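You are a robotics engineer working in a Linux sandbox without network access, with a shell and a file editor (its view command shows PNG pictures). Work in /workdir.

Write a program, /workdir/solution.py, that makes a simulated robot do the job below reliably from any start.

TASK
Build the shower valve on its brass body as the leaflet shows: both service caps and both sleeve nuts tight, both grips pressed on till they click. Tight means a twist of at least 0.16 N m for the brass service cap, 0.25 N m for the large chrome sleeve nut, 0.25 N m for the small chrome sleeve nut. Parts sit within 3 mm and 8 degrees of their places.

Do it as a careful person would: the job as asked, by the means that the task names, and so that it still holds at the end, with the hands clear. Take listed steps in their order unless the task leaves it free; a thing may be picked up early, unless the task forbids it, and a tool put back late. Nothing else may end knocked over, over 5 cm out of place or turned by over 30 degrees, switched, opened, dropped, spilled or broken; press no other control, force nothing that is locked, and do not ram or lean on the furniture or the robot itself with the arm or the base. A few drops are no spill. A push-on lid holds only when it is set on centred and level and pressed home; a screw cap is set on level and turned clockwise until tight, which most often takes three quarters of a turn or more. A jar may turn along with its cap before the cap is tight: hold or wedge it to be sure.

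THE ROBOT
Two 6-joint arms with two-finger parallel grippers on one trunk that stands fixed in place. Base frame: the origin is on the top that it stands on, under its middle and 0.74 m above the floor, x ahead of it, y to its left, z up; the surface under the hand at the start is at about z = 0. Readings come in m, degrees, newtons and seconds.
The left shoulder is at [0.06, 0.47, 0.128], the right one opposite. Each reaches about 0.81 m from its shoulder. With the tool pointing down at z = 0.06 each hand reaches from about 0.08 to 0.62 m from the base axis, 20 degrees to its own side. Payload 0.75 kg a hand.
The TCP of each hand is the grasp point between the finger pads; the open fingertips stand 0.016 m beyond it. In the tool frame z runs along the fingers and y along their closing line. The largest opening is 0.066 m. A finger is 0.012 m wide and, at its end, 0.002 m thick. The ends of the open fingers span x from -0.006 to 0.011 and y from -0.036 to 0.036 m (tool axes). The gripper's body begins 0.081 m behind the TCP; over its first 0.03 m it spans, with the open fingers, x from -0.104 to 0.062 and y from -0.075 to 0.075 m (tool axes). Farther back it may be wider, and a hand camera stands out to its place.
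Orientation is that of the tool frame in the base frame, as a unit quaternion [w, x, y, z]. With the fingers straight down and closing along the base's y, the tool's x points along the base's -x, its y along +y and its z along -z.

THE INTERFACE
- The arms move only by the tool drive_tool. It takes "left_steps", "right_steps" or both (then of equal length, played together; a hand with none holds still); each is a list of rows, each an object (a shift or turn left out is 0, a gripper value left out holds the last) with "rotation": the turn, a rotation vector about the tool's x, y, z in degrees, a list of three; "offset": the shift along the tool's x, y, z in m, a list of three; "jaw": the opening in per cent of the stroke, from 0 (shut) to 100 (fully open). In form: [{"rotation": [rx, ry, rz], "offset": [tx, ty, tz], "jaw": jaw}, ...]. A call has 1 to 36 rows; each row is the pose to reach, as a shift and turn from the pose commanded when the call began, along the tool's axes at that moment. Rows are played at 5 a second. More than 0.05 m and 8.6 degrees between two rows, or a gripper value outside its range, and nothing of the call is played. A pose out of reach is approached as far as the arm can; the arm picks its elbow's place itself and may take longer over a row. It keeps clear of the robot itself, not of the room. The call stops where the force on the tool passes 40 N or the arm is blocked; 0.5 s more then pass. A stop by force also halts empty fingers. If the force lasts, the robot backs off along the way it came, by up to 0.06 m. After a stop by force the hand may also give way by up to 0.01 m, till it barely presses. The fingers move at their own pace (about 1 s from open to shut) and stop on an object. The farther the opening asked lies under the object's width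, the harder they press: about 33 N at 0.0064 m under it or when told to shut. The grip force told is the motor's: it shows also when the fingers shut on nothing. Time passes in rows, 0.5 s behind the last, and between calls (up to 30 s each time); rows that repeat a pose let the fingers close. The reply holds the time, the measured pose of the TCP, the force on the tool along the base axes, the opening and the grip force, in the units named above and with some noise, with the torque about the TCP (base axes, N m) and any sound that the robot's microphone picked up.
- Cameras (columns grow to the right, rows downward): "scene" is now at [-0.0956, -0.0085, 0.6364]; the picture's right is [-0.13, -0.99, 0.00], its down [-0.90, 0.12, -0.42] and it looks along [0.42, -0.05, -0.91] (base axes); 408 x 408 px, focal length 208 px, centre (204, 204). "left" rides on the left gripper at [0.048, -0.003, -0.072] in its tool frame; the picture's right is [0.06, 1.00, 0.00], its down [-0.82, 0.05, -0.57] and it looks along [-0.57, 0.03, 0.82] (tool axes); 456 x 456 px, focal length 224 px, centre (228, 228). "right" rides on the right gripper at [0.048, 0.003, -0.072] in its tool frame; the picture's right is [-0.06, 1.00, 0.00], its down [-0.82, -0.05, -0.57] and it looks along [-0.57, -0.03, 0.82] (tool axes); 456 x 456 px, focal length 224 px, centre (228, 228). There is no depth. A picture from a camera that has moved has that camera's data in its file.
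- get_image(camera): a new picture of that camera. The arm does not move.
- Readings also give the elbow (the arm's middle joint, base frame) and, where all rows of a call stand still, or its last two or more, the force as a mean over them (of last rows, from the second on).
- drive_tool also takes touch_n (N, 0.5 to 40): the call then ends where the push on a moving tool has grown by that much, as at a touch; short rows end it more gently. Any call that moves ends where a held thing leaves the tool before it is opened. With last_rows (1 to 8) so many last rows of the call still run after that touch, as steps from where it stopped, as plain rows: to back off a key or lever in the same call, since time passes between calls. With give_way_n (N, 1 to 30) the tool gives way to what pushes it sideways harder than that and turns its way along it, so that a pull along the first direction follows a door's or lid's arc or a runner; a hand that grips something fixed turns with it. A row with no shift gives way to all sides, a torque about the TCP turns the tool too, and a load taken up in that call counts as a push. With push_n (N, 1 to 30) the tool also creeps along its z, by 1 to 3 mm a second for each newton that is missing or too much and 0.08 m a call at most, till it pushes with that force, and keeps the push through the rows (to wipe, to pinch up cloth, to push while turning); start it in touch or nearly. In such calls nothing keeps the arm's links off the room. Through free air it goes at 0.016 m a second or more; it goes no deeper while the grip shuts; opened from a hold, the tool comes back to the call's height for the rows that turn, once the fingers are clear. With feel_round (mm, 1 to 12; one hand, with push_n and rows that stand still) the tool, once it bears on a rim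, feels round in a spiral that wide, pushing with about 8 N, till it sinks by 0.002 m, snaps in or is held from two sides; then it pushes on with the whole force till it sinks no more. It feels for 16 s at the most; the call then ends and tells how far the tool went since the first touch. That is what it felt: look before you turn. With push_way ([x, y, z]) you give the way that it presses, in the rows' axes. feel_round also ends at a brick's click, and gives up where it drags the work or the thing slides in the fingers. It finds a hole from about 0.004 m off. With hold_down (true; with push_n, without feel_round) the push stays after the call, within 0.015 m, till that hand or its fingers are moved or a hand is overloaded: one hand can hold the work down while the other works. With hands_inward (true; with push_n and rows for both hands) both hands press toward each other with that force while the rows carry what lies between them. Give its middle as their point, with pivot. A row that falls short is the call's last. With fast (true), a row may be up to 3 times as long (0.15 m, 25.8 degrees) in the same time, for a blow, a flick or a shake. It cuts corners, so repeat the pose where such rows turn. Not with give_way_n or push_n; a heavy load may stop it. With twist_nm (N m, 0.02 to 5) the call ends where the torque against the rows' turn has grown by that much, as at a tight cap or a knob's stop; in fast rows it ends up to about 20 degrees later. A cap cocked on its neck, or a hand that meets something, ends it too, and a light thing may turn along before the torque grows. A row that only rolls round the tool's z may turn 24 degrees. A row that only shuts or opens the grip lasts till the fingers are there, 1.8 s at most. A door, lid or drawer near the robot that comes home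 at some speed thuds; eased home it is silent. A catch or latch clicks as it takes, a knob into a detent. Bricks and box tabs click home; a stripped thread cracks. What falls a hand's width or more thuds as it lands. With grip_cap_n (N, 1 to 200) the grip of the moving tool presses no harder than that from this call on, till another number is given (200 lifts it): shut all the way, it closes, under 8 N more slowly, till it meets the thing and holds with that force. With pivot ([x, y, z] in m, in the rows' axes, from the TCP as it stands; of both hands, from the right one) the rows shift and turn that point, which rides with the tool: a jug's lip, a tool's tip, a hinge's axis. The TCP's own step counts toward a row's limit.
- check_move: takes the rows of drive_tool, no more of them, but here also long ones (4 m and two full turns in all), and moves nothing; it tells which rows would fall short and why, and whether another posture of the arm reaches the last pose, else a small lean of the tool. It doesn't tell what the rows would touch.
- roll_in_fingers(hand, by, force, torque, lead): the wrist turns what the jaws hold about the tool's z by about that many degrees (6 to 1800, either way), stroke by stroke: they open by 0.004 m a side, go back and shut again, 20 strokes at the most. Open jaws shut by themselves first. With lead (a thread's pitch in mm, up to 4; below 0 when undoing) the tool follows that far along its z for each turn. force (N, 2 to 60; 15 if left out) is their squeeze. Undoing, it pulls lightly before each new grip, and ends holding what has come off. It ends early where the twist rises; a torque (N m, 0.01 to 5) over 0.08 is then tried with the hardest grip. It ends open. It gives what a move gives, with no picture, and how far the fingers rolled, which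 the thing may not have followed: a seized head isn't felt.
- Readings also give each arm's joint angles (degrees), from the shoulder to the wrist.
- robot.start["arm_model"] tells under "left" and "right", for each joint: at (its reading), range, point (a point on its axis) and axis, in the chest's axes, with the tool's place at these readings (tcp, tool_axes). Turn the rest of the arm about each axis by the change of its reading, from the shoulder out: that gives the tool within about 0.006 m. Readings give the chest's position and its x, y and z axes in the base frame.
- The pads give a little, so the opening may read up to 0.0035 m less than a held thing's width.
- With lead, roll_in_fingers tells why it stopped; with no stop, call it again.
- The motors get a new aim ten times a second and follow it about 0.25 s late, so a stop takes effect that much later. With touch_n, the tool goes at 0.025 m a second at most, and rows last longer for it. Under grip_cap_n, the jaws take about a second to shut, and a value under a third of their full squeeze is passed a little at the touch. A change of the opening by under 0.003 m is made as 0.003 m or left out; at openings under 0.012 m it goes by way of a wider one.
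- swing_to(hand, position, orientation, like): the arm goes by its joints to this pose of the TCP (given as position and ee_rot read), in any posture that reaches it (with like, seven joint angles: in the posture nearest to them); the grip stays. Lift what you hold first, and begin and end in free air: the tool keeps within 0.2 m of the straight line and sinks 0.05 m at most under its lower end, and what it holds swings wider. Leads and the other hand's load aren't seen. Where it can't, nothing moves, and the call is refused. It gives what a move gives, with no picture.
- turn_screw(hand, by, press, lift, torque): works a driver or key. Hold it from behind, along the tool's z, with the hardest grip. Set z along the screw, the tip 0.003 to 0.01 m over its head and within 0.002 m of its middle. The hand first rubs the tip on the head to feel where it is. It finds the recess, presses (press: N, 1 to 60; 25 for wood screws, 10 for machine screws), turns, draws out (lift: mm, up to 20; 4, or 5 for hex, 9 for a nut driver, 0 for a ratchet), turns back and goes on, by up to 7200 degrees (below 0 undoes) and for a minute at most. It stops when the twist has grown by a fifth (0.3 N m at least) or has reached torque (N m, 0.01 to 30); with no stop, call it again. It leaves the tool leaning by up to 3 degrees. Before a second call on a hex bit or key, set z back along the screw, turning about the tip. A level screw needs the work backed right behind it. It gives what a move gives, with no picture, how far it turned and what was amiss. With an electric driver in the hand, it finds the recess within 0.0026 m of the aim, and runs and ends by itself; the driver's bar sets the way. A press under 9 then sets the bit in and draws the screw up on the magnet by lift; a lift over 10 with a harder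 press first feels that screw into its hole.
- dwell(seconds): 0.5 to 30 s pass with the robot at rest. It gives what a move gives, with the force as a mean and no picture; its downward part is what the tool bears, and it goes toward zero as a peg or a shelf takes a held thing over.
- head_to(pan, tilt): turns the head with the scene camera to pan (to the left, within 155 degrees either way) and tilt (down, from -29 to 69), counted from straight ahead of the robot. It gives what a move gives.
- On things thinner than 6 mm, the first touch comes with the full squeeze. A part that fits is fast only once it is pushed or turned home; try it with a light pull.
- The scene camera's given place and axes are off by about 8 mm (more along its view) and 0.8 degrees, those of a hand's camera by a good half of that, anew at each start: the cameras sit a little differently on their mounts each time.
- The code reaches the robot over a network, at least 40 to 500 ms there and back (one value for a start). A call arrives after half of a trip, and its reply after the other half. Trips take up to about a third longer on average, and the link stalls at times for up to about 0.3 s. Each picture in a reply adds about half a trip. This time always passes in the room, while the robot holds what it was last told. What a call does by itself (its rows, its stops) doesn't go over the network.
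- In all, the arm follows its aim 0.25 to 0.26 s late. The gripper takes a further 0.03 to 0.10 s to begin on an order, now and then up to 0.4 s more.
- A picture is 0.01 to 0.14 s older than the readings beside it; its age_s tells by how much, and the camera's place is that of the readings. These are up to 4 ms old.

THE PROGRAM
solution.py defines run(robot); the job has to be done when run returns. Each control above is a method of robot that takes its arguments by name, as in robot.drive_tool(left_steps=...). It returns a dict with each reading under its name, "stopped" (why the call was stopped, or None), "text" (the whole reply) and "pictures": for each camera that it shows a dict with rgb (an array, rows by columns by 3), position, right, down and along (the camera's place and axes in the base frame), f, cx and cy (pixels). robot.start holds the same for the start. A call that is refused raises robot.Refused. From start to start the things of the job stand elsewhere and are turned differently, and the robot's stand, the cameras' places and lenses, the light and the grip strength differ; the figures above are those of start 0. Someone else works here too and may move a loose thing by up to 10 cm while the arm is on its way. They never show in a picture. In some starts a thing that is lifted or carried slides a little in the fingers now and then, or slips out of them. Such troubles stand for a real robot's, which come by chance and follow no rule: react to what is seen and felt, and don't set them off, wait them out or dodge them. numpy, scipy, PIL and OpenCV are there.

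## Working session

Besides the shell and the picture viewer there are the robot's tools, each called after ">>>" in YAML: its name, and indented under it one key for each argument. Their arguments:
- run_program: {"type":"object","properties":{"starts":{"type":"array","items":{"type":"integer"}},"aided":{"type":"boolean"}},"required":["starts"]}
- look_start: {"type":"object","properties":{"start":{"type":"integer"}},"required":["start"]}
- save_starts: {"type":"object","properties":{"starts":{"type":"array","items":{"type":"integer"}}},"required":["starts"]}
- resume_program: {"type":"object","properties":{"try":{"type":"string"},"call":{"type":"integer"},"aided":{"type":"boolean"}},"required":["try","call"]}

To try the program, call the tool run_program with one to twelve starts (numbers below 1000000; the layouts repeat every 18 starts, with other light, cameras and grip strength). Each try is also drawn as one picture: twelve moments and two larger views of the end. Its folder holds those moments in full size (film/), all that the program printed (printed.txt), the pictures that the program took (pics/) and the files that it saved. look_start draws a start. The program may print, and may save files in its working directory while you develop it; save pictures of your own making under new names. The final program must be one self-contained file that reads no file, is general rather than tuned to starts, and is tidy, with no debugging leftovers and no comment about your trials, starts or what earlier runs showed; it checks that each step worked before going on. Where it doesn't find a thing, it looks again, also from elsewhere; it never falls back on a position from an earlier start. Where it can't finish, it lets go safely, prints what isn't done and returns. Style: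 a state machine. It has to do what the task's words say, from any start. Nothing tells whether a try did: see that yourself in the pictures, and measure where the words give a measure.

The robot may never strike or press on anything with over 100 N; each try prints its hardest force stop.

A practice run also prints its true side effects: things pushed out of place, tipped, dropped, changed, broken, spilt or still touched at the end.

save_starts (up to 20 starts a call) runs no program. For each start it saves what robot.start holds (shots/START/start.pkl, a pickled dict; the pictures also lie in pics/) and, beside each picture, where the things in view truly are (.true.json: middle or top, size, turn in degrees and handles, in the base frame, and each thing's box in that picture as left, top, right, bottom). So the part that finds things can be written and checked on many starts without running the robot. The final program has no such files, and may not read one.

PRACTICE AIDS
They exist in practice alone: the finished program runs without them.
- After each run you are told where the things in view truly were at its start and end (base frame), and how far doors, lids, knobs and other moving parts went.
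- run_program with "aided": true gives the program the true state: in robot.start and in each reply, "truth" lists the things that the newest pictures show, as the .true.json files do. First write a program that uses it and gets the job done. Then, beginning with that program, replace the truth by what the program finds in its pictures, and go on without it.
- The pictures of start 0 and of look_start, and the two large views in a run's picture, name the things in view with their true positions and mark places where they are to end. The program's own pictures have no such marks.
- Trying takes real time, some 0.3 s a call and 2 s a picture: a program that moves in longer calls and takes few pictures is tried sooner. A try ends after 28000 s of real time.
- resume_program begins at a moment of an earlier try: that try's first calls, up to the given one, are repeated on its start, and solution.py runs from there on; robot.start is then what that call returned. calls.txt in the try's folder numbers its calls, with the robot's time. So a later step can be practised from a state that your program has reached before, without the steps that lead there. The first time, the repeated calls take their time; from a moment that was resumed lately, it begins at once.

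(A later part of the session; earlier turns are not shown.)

View /workdir/v/a.png

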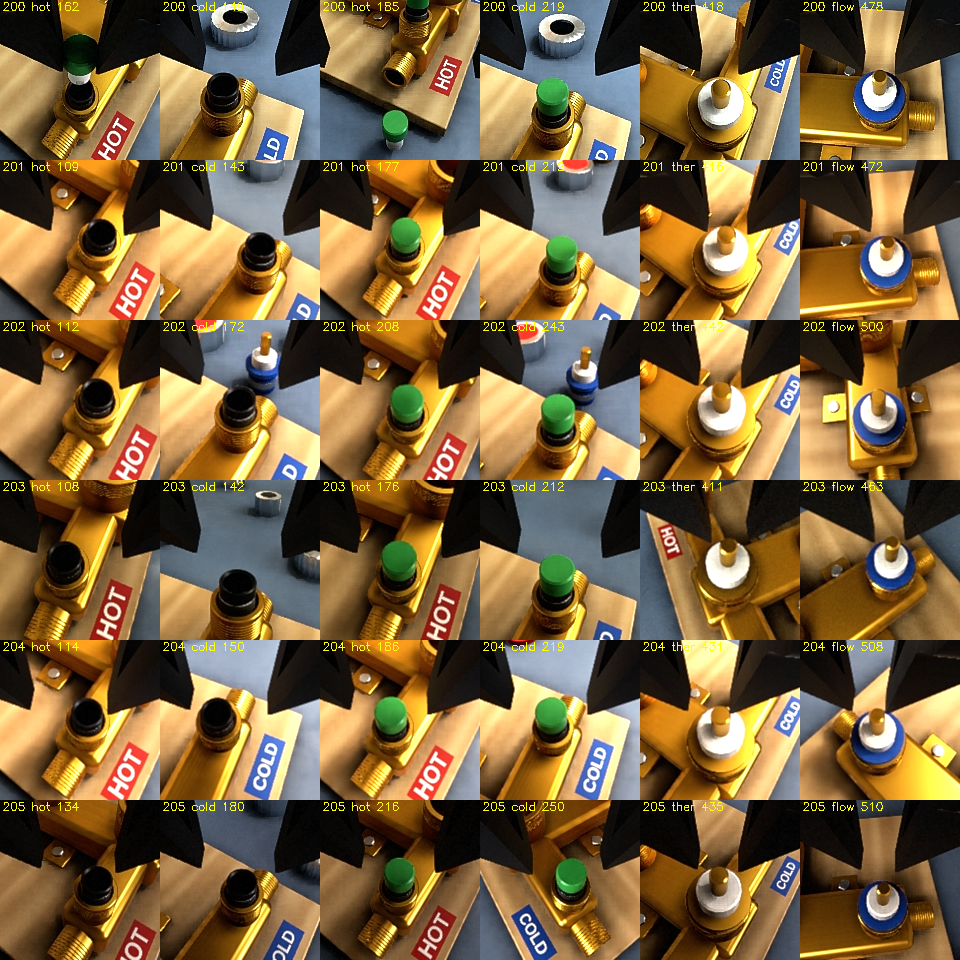

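View /workdir/v/b.png

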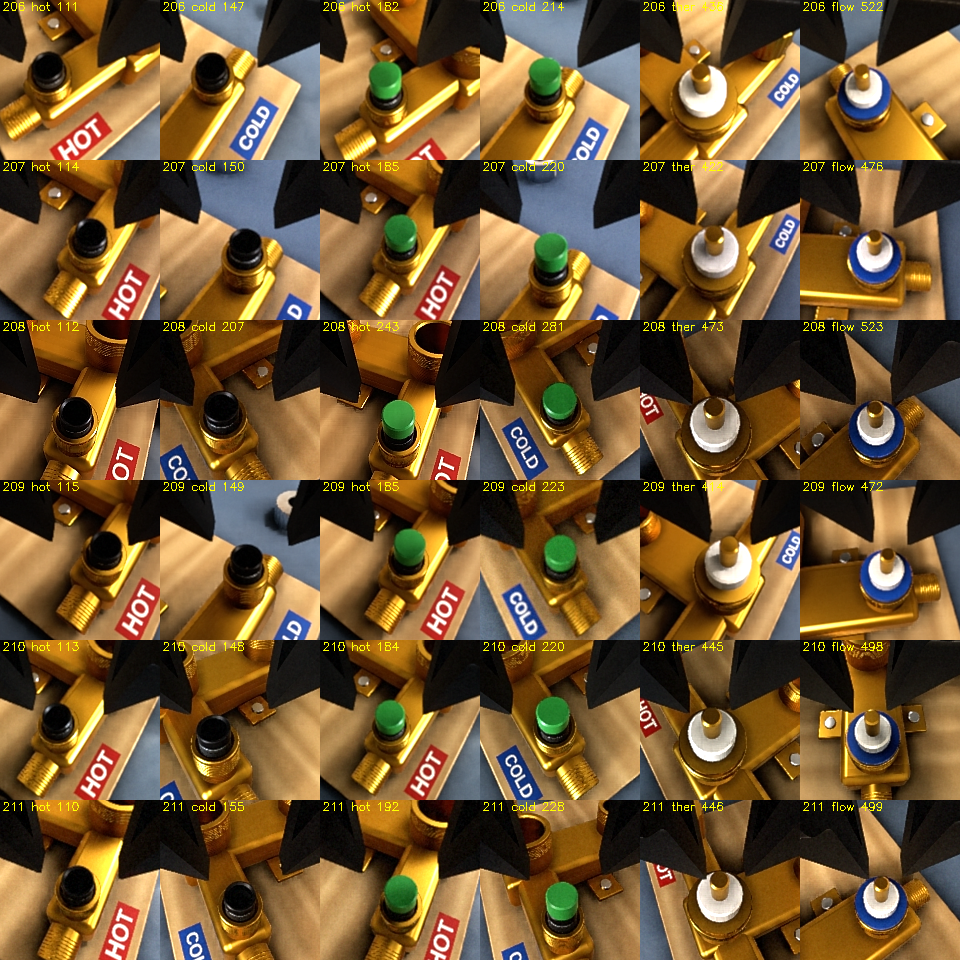

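>>> run_program:
  starts: [212,213,214,215,216,217,302,303,304,305,306,307]
  aided: false

```text
start 212: the program ran to its end; ended at 1293 s after 679 calls; force stops 0; side effects: none; picture: runs/030_start212/film.png
truly, at the start (base frame, m): mesh strainer middle [0.295, 0.152, 0.015], turned 170.0 degrees; mesh strainer middle [0.407, 0.323, 0.015], turned 177.0 degrees; green check valve middle [0.438, 0.13, 0.014], turned 25.0 degrees; thermostat cartridge middle [0.152, -0.179, 0.033], turned 110.0 degrees; flow cartridge middle [0.13, -0.069, 0.029], turned 140.0 degrees; red stop ring middle [0.118, 0.333, 0.005], turned 154.0 degrees; brass service cap middle [0.572, 0.205, 0.017], turned 145.0 degrees; brass service cap middle [0.181, 0.009, 0.017], turned 153.0 degrees; large chrome sleeve nut middle [0.272, -0.297, 0.011], turned -132.0 degrees; temperature grip middle [0.304, -0.167, 0.014], turned -107.0 degrees; small chrome sleeve nut middle [0.352, -0.246, 0.011], turned -170.0 degrees; flow grip middle [0.405, -0.37, 0.014], turned -166.0 degrees; check valve holder middle [0.22, 0.22, 0.007], turned -90.0 degrees; leaflet middle [0.583, -0.064, 0.133], turned -87.0 degrees
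truly, at the end (base frame, m): thermostat cartridge middle [0.255, 0.0, 0.076], turned 112.0 degrees; flow cartridge middle [0.34, 0.0, 0.072], turned 119.0 degrees; red stop ring middle [0.255, 0.0, 0.085], turned -41.0 degrees; brass service cap middle [0.255, -0.07, 0.069], turned 134.0 degrees; brass service cap middle [0.255, 0.07, 0.069], turned 120.0 degrees; large chrome sleeve nut middle [0.255, 0.0, 0.069], turned -110.0 degrees; temperature grip middle [0.255, 0.0, 0.104], turned -89.0 degrees; small chrome sleeve nut middle [0.34, 0.0, 0.065], turned -143.0 degrees; flow grip middle [0.34, 0.0, 0.096], turned -122.0 degrees; check valve holder middle [0.22, 0.22, 0.007], turned -90.0 degrees
service cap: tight with 0.35 N m after 1085 degrees
service cap: tight with 0.37 N m after 1079 degrees
large nut: tight with 0.49 N m after 1101 degrees
small nut: tight with 0.50 N m after 1084 degrees
The valve is built.

start 213: the program ran to its end; ended at 1295 s after 737 calls; force stops 0; side effects: none; picture: runs/030_start213/film.png
truly, at the start (base frame, m): mesh strainer middle [0.3, 0.356, 0.015], turned 28.0 degrees; green check valve middle [0.281, 0.212, 0.014], turned -99.0 degrees; mesh strainer middle [0.463, -0.103, 0.015], turned -165.0 degrees; thermostat cartridge middle [0.229, -0.338, 0.033], turned 122.0 degrees; flow cartridge middle [0.47, -0.436, 0.029], turned -94.0 degrees; red stop ring middle [0.425, 0.174, 0.005], turned -12.0 degrees; brass service cap middle [0.355, 0.425, 0.017], turned 21.0 degrees; brass service cap middle [0.481, 0.274, 0.017], turned -61.0 degrees; large chrome sleeve nut middle [0.443, -0.212, 0.011], turned -32.0 degrees; temperature grip middle [0.211, -0.187, 0.014], turned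 92.0 degrees; small chrome sleeve nut middle [0.306, -0.348, 0.011], turned -54.0 degrees; flow grip middle [0.394, -0.33, 0.014], turned -170.0 degrees; check valve holder middle [0.22, 0.22, 0.007], turned -90.0 degrees; leaflet middle [0.615, 0.018, 0.133], turned -89.0 degrees
truly, at the end (base frame, m): thermostat cartridge middle [0.255, 0.0, 0.076], turned 151.0 degrees; flow cartridge middle [0.34, 0.0, 0.072], turned -42.0 degrees; red stop ring middle [0.255, 0.001, 0.085], turned -34.0 degrees; brass service cap middle [0.255, 0.07, 0.069], turned -32.0 degrees; brass service cap middle [0.255, -0.07, 0.069], turned -103.0 degrees; large chrome sleeve nut middle [0.255, 0.0, 0.069], turned 0.0 degrees; temperature grip middle [0.255, 0.0, 0.104], turned 102.0 degrees; small chrome sleeve nut middle [0.34, 0.0, 0.065], turned -17.0 degrees; flow grip middle [0.34, 0.0, 0.096], turned -131.0 degrees; check valve holder middle [0.22, 0.22, 0.007], turned -90.0 degrees
grasp (check valve): it is not where it was
service cap: tight with 0.38 N m after 1090 degrees
service cap: tight with 0.33 N m after 1077 degrees
large nut: tight with 0.55 N m after 1097 degrees
small nut: tight with 0.53 N m after 1077 degrees
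The valve is built.

start 214: the program ran to its end; ended at 1541 s after 710 calls; force stops 0; side effects: none; picture: runs/030_start214/film.png
truly, at the start (base frame, m): mesh strainer middle [0.368, 0.203, 0.015], turned -110.0 degrees; green check valve middle [0.36, 0.337, 0.014], turned 178.0 degrees; green check valve middle [0.216, 0.168, 0.014], turned 65.0 degrees; thermostat cartridge middle [0.491, 0.122, 0.033], turned 145.0 degrees; flow cartridge middle [0.471, -0.124, 0.029], turned -171.0 degrees; red stop ring middle [0.235, 0.386, 0.005], turned 100.0 degrees; brass service cap middle [0.216, 0.104, 0.017], turned 126.0 degrees; brass service cap middle [0.189, 0.254, 0.017], turned -84.0 degrees; large chrome sleeve nut middle [0.269, -0.379, 0.011], turned -58.0 degrees; temperature grip middle [0.404, -0.271, 0.014], turned 5.0 degrees; small chrome sleeve nut middle [0.381, -0.172, 0.011], turned 71.0 degrees; flow grip middle [0.223, -0.261, 0.014], turned -102.0 degrees; check valve holder middle [0.27, 0.27, 0.007], turned -90.0 degrees; leaflet middle [0.652, 0.118, 0.133], turned -94.0 degrees
truly, at the end (base frame, m): thermostat cartridge middle [0.305, 0.05, 0.076], turned 124.0 degrees; red stop ring middle [0.305, 0.049, 0.085], turned 62.0 degrees; brass service cap middle [0.305, 0.12, 0.069], turned 140.0 degrees; brass service cap middle [0.305, -0.02, 0.069], turned -80.0 degrees; large chrome sleeve nut middle [0.305, 0.05, 0.069], turned -9.0 degrees; temperature grip middle [0.305, 0.05, 0.104], turned 48.0 degrees; small chrome sleeve nut middle [0.39, 0.05, 0.065], turned 90.0 degrees; flow grip middle [0.39, 0.05, 0.096], turned -91.0 degrees; check valve holder middle [0.27, 0.27, 0.007], turned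 -90.0 degrees
service cap: tight with 0.33 N m after 1075 degrees
service cap: tight with 0.36 N m after 1080 degrees
grasp (large nut): it is not where it was
large nut: tight with 0.50 N m after 1098 degrees
small nut: tight with 0.49 N m after 1099 degrees
The valve is built.

start 215: the program ran to its end; ended at 1771 s after 845 calls; force stops 0; side effects: none; picture: runs/030_start215/film.png
truly, at the start (base frame, m): mesh strainer middle [0.465, 0.044, 0.015], turned 65.0 degrees; green check valve middle [0.21, 0.056, 0.014], turned 39.0 degrees; mesh strainer middle [0.378, 0.096, 0.015], turned 101.0 degrees; thermostat cartridge middle [0.242, -0.425, 0.033], turned 69.0 degrees; flow cartridge middle [0.444, -0.398, 0.029], turned -117.0 degrees; red stop ring middle [0.473, -0.167, 0.005], turned 71.0 degrees; brass service cap middle [0.394, 0.166, 0.017], turned -85.0 degrees; brass service cap middle [0.239, 0.333, 0.017], turned 66.0 degrees; large chrome sleeve nut middle [0.126, -0.147, 0.011], turned -86.0 degrees; temperature grip middle [0.373, -0.283, 0.014], turned -161.0 degrees; small chrome sleeve nut middle [0.203, -0.219, 0.011], turned 140.0 degrees; flow grip middle [0.3, -0.199, 0.014], turned -67.0 degrees; check valve holder middle [0.27, 0.17, 0.007], turned -90.0 degrees; leaflet middle [0.634, -0.107, 0.133], turned -84.0 degrees
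truly, at the end (base frame, m): brass service cap middle [0.305, 0.02, 0.069], turned -101.0 degrees; brass service cap middle [0.305, -0.12, 0.069], turned -12.0 degrees; large chrome sleeve nut middle [0.305, -0.05, 0.069], turned -109.0 degrees; temperature grip middle [0.305, -0.05, 0.104], turned -128.0 degrees; small chrome sleeve nut middle [0.39, -0.05, 0.065], turned 132.0 degrees; flow grip middle [0.39, -0.05, 0.096], turned -70.0 degrees; check valve holder middle [0.27, 0.17, 0.007], turned -90.0 degrees
grasp (strainer): it is not where it was
service cap: tight with 0.34 N m after 1081 degrees
carry (service cap): the right hand was stopped: stopped in row 6 (right hand): the held thing left the tool; the commanded pose is now the measured one
approach (service cap): it is not where it was
approach (service cap): it is not where it was
approach (service cap): it is not where it was
service cap: tight with 0.42 N m after 1098 degrees
large nut: tight with 0.49 N m after 1090 degrees
small nut: tight with 0.52 N m after 1102 degrees
The valve is built.

start 216: the program ran to its end; ended at 1183 s after 672 calls; force stops 0; side effects: none; picture: runs/030_start216/film.png
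truly, at the start (base frame, m): green check valve middle [0.287, 0.17, 0.014], turned 65.0 degrees; thermostat cartridge middle [0.406, -0.228, 0.033], turned -110.0 degrees; flow cartridge middle [0.276, -0.472, 0.029], turned 129.0 degrees; red stop ring middle [0.337, 0.196, 0.005], turned -92.0 degrees; brass service cap middle [0.428, 0.146, 0.017], turned -79.0 degrees; brass service cap middle [0.442, 0.349, 0.017], turned -107.0 degrees; large chrome sleeve nut middle [0.208, -0.358, 0.011], turned -17.0 degrees; temperature grip middle [0.319, -0.369, 0.014], turned 153.0 degrees; small chrome sleeve nut middle [0.447, 0.03, 0.011], turned 177.0 degrees; flow grip middle [0.105, -0.172, 0.014], turned -29.0 degrees; check valve holder middle [0.22, 0.22, 0.007], turned -90.0 degrees; leaflet middle [0.599, 0.0, 0.133], turned -90.0 degrees
truly, at the end (base frame, m): thermostat cartridge middle [0.255, 0.0, 0.076], turned -77.0 degrees; flow cartridge middle [0.34, 0.0, 0.072], turned -174.0 degrees; red stop ring middle [0.255, 0.0, 0.085], turned -115.0 degrees; brass service cap middle [0.255, 0.07, 0.069], turned -87.0 degrees; brass service cap middle [0.255, -0.07, 0.069], turned -153.0 degrees; large chrome sleeve nut middle [0.255, 0.0, 0.069], turned 12.0 degrees; temperature grip middle [0.255, 0.0, 0.104], turned -162.0 degrees; small chrome sleeve nut middle [0.34, 0.0, 0.065], turned 173.0 degrees; flow grip middle [0.34, 0.0, 0.096], turned -51.0 degrees; check valve holder middle [0.22, 0.22, 0.007], turned -90.0 degrees
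service cap: tight with 0.33 N m after 1083 degrees
service cap: tight with 0.33 N m after 1071 degrees
large nut: tight with 0.55 N m after 1101 degrees
small nut: tight with 0.53 N m after 1098 degrees
The valve is built.

start 217: the program ran to its end; ended at 1166 s after 694 calls; force stops 0; side effects: none; picture: runs/030_start217/film.png
truly, at the start (base frame, m): mesh strainer middle [0.35, 0.331, 0.015], turned -165.0 degrees; green check valve middle [0.449, 0.327, 0.014], turned -89.0 degrees; mesh strainer middle [0.397, 0.325, 0.015], turned 117.0 degrees; green check valve middle [0.338, 0.254, 0.014], turned -116.0 degrees; thermostat cartridge middle [0.368, -0.144, 0.033], turned 9.0 degrees; flow cartridge middle [0.129, -0.099, 0.029], turned 126.0 degrees; red stop ring middle [0.177, 0.155, 0.005], turned 14.0 degrees; brass service cap middle [0.147, 0.339, 0.017], turned 14.0 degrees; brass service cap middle [0.484, 0.178, 0.017], turned 87.0 degrees; large chrome sleeve nut middle [0.474, -0.096, 0.011], turned 127.0 degrees; temperature grip middle [0.375, -0.26, 0.014], turned -107.0 degrees; small chrome sleeve nut middle [0.192, 0.085, 0.011], turned 38.0 degrees; flow grip middle [0.39, -0.381, 0.014], turned -178.0 degrees; check valve holder middle [0.27, 0.27, 0.007], turned -90.0 degrees; leaflet middle [0.645, 0.026, 0.133], turned -87.0 degrees
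truly, at the end (base frame, m): thermostat cartridge middle [0.305, 0.05, 0.076], turned 32.0 degrees; red stop ring middle [0.305, 0.05, 0.085], turned 22.0 degrees; brass service cap middle [0.305, -0.02, 0.069], turned -150.0 degrees; brass service cap middle [0.305, 0.12, 0.069], turned 83.0 degrees; large chrome sleeve nut middle [0.305, 0.05, 0.069], turned 124.0 degrees; temperature grip middle [0.305, 0.05, 0.104], turned -73.0 degrees; small chrome sleeve nut middle [0.39, 0.05, 0.065], turned 58.0 degrees; flow grip middle [0.39, 0.05, 0.096], turned -135.0 degrees; check valve holder middle [0.27, 0.27, 0.007], turned -90.0 degrees
service cap: tight with 0.34 N m after 1073 degrees
service cap: tight with 0.34 N m after 1093 degrees
large nut: tight with 0.50 N m after 1086 degrees
small nut: tight with 0.50 N m after 1100 degrees
The valve is built.

start 302: the program ran to its end; ended at 1220 s after 657 calls; force stops 0; side effects: none; picture: runs/030_start302/film.png
truly, at the start (base frame, m): mesh strainer middle [0.295, 0.152, 0.015], turned 170.0 degrees; green check valve middle [0.201, 0.109, 0.014], turned 139.0 degrees; mesh strainer middle [0.407, 0.323, 0.015], turned 177.0 degrees; green check valve middle [0.438, 0.13, 0.014], turned 25.0 degrees; thermostat cartridge middle [0.152, -0.179, 0.033], turned 110.0 degrees; flow cartridge middle [0.13, -0.069, 0.029], turned 140.0 degrees; red stop ring middle [0.118, 0.333, 0.005], turned 154.0 degrees; brass service cap middle [0.572, 0.205, 0.017], turned 145.0 degrees; brass service cap middle [0.181, 0.009, 0.017], turned 153.0 degrees; large chrome sleeve nut middle [0.272, -0.297, 0.011], turned -132.0 degrees; temperature grip middle [0.304, -0.167, 0.014],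 turned -107.0 degrees; small chrome sleeve nut middle [0.352, -0.246, 0.011], turned -170.0 degrees; flow grip middle [0.405, -0.37, 0.014], turned -166.0 degrees; leaflet middle [0.583, -0.064, 0.133], turned -87.0 degrees; check valve holder middle [0.22, 0.22, 0.007], turned -90.0 degrees
truly, at the end (base frame, m): thermostat cartridge middle [0.255, 0.0, 0.076], turned 104.0 degrees; flow cartridge middle [0.34, 0.0, 0.072], turned 117.0 degrees; red stop ring middle [0.255, 0.0, 0.085], turned -38.0 degrees; brass service cap middle [0.255, -0.07, 0.069], turned 142.0 degrees; brass service cap middle [0.255, 0.07, 0.069], turned 128.0 degrees; large chrome sleeve nut middle [0.255, 0.0, 0.069], turned -109.0 degrees; temperature grip middle [0.255, 0.0, 0.104], turned -85.0 degrees; small chrome sleeve nut middle [0.34, 0.0, 0.065], turned -146.0 degrees; flow grip middle [0.34, 0.0, 0.096], turned -122.0 degrees; check valve holder middle [0.22, 0.22, 0.007], turned -90.0 degrees
service cap: tight with 0.33 N m after 1078 degrees
service cap: tight with 0.34 N m after 1074 degrees
large nut: tight with 0.55 N m after 1101 degrees
small nut: tight with 0.50 N m after 1087 degrees
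The valve is built.

start 303: the program ran to its end; ended at 1432 s after 691 calls; force stops 0; side effects: none; picture: runs/030_start303/film.png
truly, at the start (base frame, m): mesh strainer middle [0.3, 0.356, 0.015], turned 28.0 degrees; green check valve middle [0.281, 0.212, 0.014], turned -99.0 degrees; mesh strainer middle [0.463, -0.103, 0.015], turned -165.0 degrees; thermostat cartridge middle [0.229, -0.338, 0.033], turned 122.0 degrees; flow cartridge middle [0.47, -0.436, 0.029], turned -94.0 degrees; red stop ring middle [0.425, 0.174, 0.005], turned -12.0 degrees; brass service cap middle [0.355, 0.425, 0.017], turned 21.0 degrees; brass service cap middle [0.481, 0.274, 0.017], turned -61.0 degrees; large chrome sleeve nut middle [0.443, -0.212, 0.011], turned -32.0 degrees; temperature grip middle [0.211, -0.187, 0.014], turned 92.0 degrees; small chrome sleeve nut middle [0.306, -0.348, 0.011], turned -54.0 degrees; flow grip middle [0.394, -0.33, 0.014], turned -170.0 degrees; check valve holder middle [0.22, 0.22, 0.007], turned -90.0 degrees; leaflet middle [0.615, 0.018, 0.133], turned -89.0 degrees
truly, at the end (base frame, m): thermostat cartridge middle [0.255, 0.0, 0.076], turned 154.0 degrees; flow cartridge middle [0.34, 0.0, 0.072], turned -37.0 degrees; red stop ring middle [0.256, 0.0, 0.085], turned -38.0 degrees; brass service cap middle [0.255, 0.07, 0.069], turned -25.0 degrees; brass service cap middle [0.255, -0.07, 0.069], turned -95.0 degrees; large chrome sleeve nut middle [0.255, 0.0, 0.069], turned 5.0 degrees; temperature grip middle [0.255, 0.0, 0.104], turned 102.0 degrees; small chrome sleeve nut middle [0.34, 0.0, 0.065], turned -21.0 degrees; flow grip middle [0.34, 0.0, 0.096], turned -134.0 degrees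; check valve holder middle [0.22, 0.22, 0.007], turned -90.0 degrees
grasp (strainer): it is not where it was
service cap: tight with 0.33 N m after 1081 degrees
service cap: tight with 0.36 N m after 1071 degrees
large nut: tight with 0.56 N m after 1090 degrees
small nut: tight with 0.49 N m after 1080 degrees
The valve is built.

start 304: the program ran to its end; ended at 1331 s after 668 calls; force stops 0; side effects: none; picture: runs/030_start304/film.png
truly, at the start (base frame, m): mesh strainer middle [0.368, 0.203, 0.015], turned -110.0 degrees; green check valve middle [0.36, 0.337, 0.014], turned 178.0 degrees; mesh strainer middle [0.514, 0.354, 0.015], turned -32.0 degrees; thermostat cartridge middle [0.491, 0.122, 0.033], turned 145.0 degrees; flow cartridge middle [0.471, -0.124, 0.029], turned -171.0 degrees; red stop ring middle [0.235, 0.386, 0.005], turned 100.0 degrees; brass service cap middle [0.216, 0.104, 0.017], turned 126.0 degrees; brass service cap middle [0.189, 0.254, 0.017], turned -84.0 degrees; large chrome sleeve nut middle [0.269, -0.379, 0.011], turned -58.0 degrees; temperature grip middle [0.404, -0.271, 0.014], turned 5.0 degrees; small chrome sleeve nut middle [0.381, -0.172, 0.011], turned 71.0 degrees; flow grip middle [0.223, -0.261, 0.014], turned -102.0 degrees; check valve holder middle [0.27, 0.27, 0.007], turned -90.0 degrees; leaflet middle [0.652, 0.118, 0.133], turned -94.0 degrees
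truly, at the end (base frame, m): thermostat cartridge middle [0.305, 0.05, 0.076], turned 119.0 degrees; red stop ring middle [0.305, 0.05, 0.085], turned 63.0 degrees; brass service cap middle [0.305, 0.12, 0.069], turned 141.0 degrees; brass service cap middle [0.305, -0.02, 0.069], turned -75.0 degrees; large chrome sleeve nut middle [0.305, 0.05, 0.069], turned -16.0 degrees; temperature grip middle [0.305, 0.05, 0.104], turned 44.0 degrees; small chrome sleeve nut middle [0.39, 0.05, 0.065], turned 82.0 degrees; flow grip middle [0.39, 0.05, 0.096], turned -98.0 degrees; check valve holder middle [0.27, 0.27, 0.007], turned -90.0 degrees
service cap: tight with 0.36 N m after 1074 degrees
service cap: tight with 0.34 N m after 1076 degrees
large nut: tight with 0.55 N m after 1106 degrees
small nut: tight with 0.51 N m after 1076 degrees
The valve is built.

start 305: the program ran to its end; ended at 1180 s after 682 calls; force stops 0; side effects: none; picture: runs/030_start305/film.png
truly, at the start (base frame, m): mesh strainer middle [0.465, 0.044, 0.015], turned 65.0 degrees; mesh strainer middle [0.378, 0.096, 0.015], turned 101.0 degrees; thermostat cartridge middle [0.242, -0.425, 0.033], turned 69.0 degrees; flow cartridge middle [0.444, -0.398, 0.029], turned -117.0 degrees; red stop ring middle [0.473, -0.167, 0.005], turned 71.0 degrees; brass service cap middle [0.394, 0.166, 0.017], turned -85.0 degrees; brass service cap middle [0.239, 0.333, 0.017], turned 66.0 degrees; large chrome sleeve nut middle [0.126, -0.147, 0.011], turned -86.0 degrees; temperature grip middle [0.373, -0.283, 0.014], turned -161.0 degrees; small chrome sleeve nut middle [0.203, -0.219, 0.011], turned 140.0 degrees; flow grip middle [0.3, -0.199, 0.014], turned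 -67.0 degrees; check valve holder middle [0.27, 0.17, 0.007], turned -90.0 degrees; leaflet middle [0.634, -0.107, 0.133], turned -84.0 degrees
truly, at the end (base frame, m): brass service cap middle [0.305, 0.02, 0.069], turned -97.0 degrees; brass service cap middle [0.305, -0.12, 0.069], turned 10.0 degrees; large chrome sleeve nut middle [0.305, -0.05, 0.069], turned -110.0 degrees; temperature grip middle [0.305, -0.05, 0.104], turned -134.0 degrees; small chrome sleeve nut middle [0.39, -0.05, 0.065], turned 127.0 degrees; flow grip middle [0.39, -0.05, 0.096], turned -76.0 degrees; check valve holder middle [0.27, 0.17, 0.007], turned -90.0 degrees
grasp (strainer): the fingers are 5 mm off
service cap: tight with 0.34 N m after 1077 degrees
service cap: tight with 0.33 N m after 1075 degrees
large nut: tight with 0.64 N m after 1085 degrees
small nut: tight with 0.57 N m after 1078 degrees
The valve is built.

start 306: the program ran to its end; ended at 1210 s after 688 calls; force stops 0; side effects: none; picture: runs/030_start306/film.png
truly, at the start (base frame, m): mesh strainer middle [0.458, -0.046, 0.015], turned 143.0 degrees; green check valve middle [0.287, 0.17, 0.014], turned 65.0 degrees; thermostat cartridge middle [0.406, -0.228, 0.033], turned -110.0 degrees; flow cartridge middle [0.276, -0.472, 0.029], turned 129.0 degrees; red stop ring middle [0.337, 0.196, 0.005], turned -92.0 degrees; brass service cap middle [0.428, 0.146, 0.017], turned -79.0 degrees; brass service cap middle [0.442, 0.349, 0.017], turned -107.0 degrees; large chrome sleeve nut middle [0.208, -0.358, 0.011], turned -17.0 degrees; temperature grip middle [0.319, -0.369, 0.014], turned 153.0 degrees; small chrome sleeve nut middle [0.447, 0.03, 0.011],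 turned 177.0 degrees; flow grip middle [0.105, -0.172, 0.014], turned -29.0 degrees; check valve holder middle [0.22, 0.22, 0.007], turned -90.0 degrees; leaflet middle [0.599, 0.0, 0.133], turned -90.0 degrees
truly, at the end (base frame, m): thermostat cartridge middle [0.255, 0.0, 0.076], turned -76.0 degrees; flow cartridge middle [0.34, 0.0, 0.072], turned -175.0 degrees; red stop ring middle [0.256, 0.0, 0.085], turned -113.0 degrees; brass service cap middle [0.255, 0.07, 0.069], turned -89.0 degrees; brass service cap middle [0.255, -0.07, 0.069], turned -146.0 degrees; large chrome sleeve nut middle [0.255, 0.0, 0.069], turned 12.0 degrees; temperature grip middle [0.255, 0.0, 0.104], turned -160.0 degrees; small chrome sleeve nut middle [0.34, 0.0, 0.065], turned 175.0 degrees; flow grip middle [0.34, 0.0, 0.096], turned -49.0 degrees; check valve holder middle [0.22, 0.22, 0.007], turned -90.0 degrees
service cap: tight with 0.33 N m after 1084 degrees
service cap: tight with 0.33 N m after 1074 degrees
large nut: tight with 0.67 N m after 1085 degrees
small nut: tight with 0.48 N m after 1094 degrees
The valve is built.

start 307: the program ran to its end; ended at 1289 s after 730 calls; force stops 0; side effects: none; picture: runs/030_start307/film.png
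truly, at the start (base frame, m): mesh strainer middle [0.35, 0.331, 0.015], turned -165.0 degrees; mesh strainer middle [0.397, 0.325, 0.015], turned 117.0 degrees; green check valve middle [0.338, 0.254, 0.014], turned -116.0 degrees; thermostat cartridge middle [0.368, -0.144, 0.033], turned 9.0 degrees; flow cartridge middle [0.129, -0.099, 0.029], turned 126.0 degrees; red stop ring middle [0.177, 0.155, 0.005], turned 14.0 degrees; brass service cap middle [0.147, 0.339, 0.017], turned 14.0 degrees; brass service cap middle [0.484, 0.178, 0.017], turned 87.0 degrees; large chrome sleeve nut middle [0.474, -0.096, 0.011], turned 127.0 degrees; temperature grip middle [0.375, -0.26, 0.014], turned -107.0 degrees; small chrome sleeve nut middle [0.192, 0.085, 0.011], turned 38.0 degrees; flow grip middle [0.39, -0.381, 0.014], turned -178.0 degrees; check valve holder middle [0.27, 0.27, 0.007], turned -90.0 degrees; leaflet middle [0.645, 0.026, 0.133], turned -87.0 degrees
truly, at the end (base frame, m): thermostat cartridge middle [0.305, 0.05, 0.076], turned 36.0 degrees; red stop ring middle [0.305, 0.05, 0.085], turned 27.0 degrees; brass service cap middle [0.305, -0.02, 0.069], turned -150.0 degrees; brass service cap middle [0.305, 0.12, 0.069], turned 88.0 degrees; large chrome sleeve nut middle [0.305, 0.05, 0.069], turned 160.0 degrees; temperature grip middle [0.305, 0.05, 0.104], turned -75.0 degrees; small chrome sleeve nut middle [0.39, 0.05, 0.065], turned 58.0 degrees; flow grip middle [0.39, 0.05, 0.096], turned -135.0 degrees; check valve holder middle [0.27, 0.27, 0.007], turned -90.0 degrees
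service cap: tight with 0.35 N m after 1069 degrees
service cap: tight with 0.34 N m after 1095 degrees
large nut: tight with 0.48 N m after 1414 degrees
small nut: tight with 0.60 N m after 1102 degrees
The valve is built.
```

```bash
cd /workdir
python3 hid.py '030_*' 2>&1 | cut -c1-260
```

```text
212 {'hot': [91, 117, 166, 186, 234, 249, 251], 'cold': [131, 153, 199, 221, 307, 322, 327], 'thermostat': [382, 404, 407, 418, 487, 509, 512, 635, 656, 658, 671, 684, 705], 'flow': [432, 458, 461, 474, 566, 586, 589, 717, 737]}
213 {'hot': [89, 113, 163, 185, 294, 310, 313], 'cold': [128, 148, 203, 257, 280, 373, 394, 399], 'thermostat': [446, 470, 472, 485, 555, 578, 580, 696, 716, 719, 732, 744, 762], 'flow': [498, 525, 528, 541, 626, 647, 649, 774, 793]}
214 {'hot': [91, 113, 162, 183, 231, 247, 250], 'cold': [127, 149, 196, 218, 299, 314, 319], 'thermostat': [375, 405, 407, 418, 522, 543, 546, 669, 689, 691, 704, 718, 739], 'flow': [432, 464, 467, 480, 596, 618, 621, 752, 769]}
215 {'hot': [126, 148, 196, 218, 266, 282, 284, 366], 'cold': [162, 183, 232, 252, 369, 498, 515, 517], 'thermostat': [564, 591, 593, 605, 665, 687, 689, 804, 826, 828, 841, 853, 873], 'flow': [618, 639, 641, 653, 734, 754, 756, 885, 905]}
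216 {'hot': [89, 113, 165, 186, 239, 255, 257], 'cold': [128, 201, 224, 305, 319, 324], 'thermostat': [376, 400, 403, 415, 483, 506, 509, 629, 652, 654, 667, 680, 697], 'flow': [428, 457, 460, 471, 556, 577, 581, 709, 726]}
217 {'hot': [88, 115, 164, 186, 233, 256, 258], 'cold': [129, 151, 199, 220, 309, 334, 339], 'thermostat': [394, 417, 420, 433, 500, 519, 522, 637, 659, 662, 675, 688, 715], 'flow': [446, 471, 473, 486, 568, 589, 591, 727, 748]}
302 {'hot': [89, 110, 160, 181, 184, 230, 247, 250], 'cold': [124, 146, 195, 217, 300, 316, 322], 'thermostat': [367, 390, 392, 405, 470, 491, 494, 610, 631, 633, 646, 660, 678], 'flow': [418, 441, 445, 456, 542, 561, 564, 691, 711]}
303 {'hot': [91, 116, 199, 224, 274, 289, 292], 'cold': [165, 185, 238, 259, 340, 355, 359], 'thermostat': [407, 432, 434, 448, 514, 534, 537, 651, 672, 676, 688, 700, 718], 'flow': [461, 486, 488, 501, 582, 602, 604, 731, 749]}
304 {'hot': [91, 111, 162, 183, 231, 248, 251], 'cold': [125, 148, 197, 218, 299, 314, 319], 'thermostat': [371, 396, 398, 413, 482, 504, 507, 626, 646, 648, 662, 675, 692], 'flow': [427, 454, 457, 468, 554, 578, 581, 705, 724]}
305 {'hot': [89, 109, 168, 189, 238, 253, 256], 'cold': [133, 154, 204, 223, 330, 345, 347], 'thermostat': [393, 420, 422, 434, 499, 526, 529, 641, 659, 661, 675, 687, 706], 'flow': [447, 473, 475, 486, 574, 593, 595, 719, 736]}
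306 {'hot': [89, 110, 164, 187, 238, 254, 257], 'cold': [125, 150, 202, 224, 314, 329, 333], 'thermostat': [383, 410, 412, 425, 493, 514, 516, 644, 664, 667, 679, 691, 711], 'flow': [438, 467, 470, 481, 563, 583, 587, 723, 742]}
307 {'hot': [88, 115, 170, 192, 243, 259, 262], 'cold': [129, 156, 205, 230, 308, 324, 330], 'thermostat': [385, 427, 430, 443, 512, 552, 555, 681, 702, 704, 720, 733, 750], 'flow': [455, 482, 484, 499, 609, 632, 634, 763, 785]}
```

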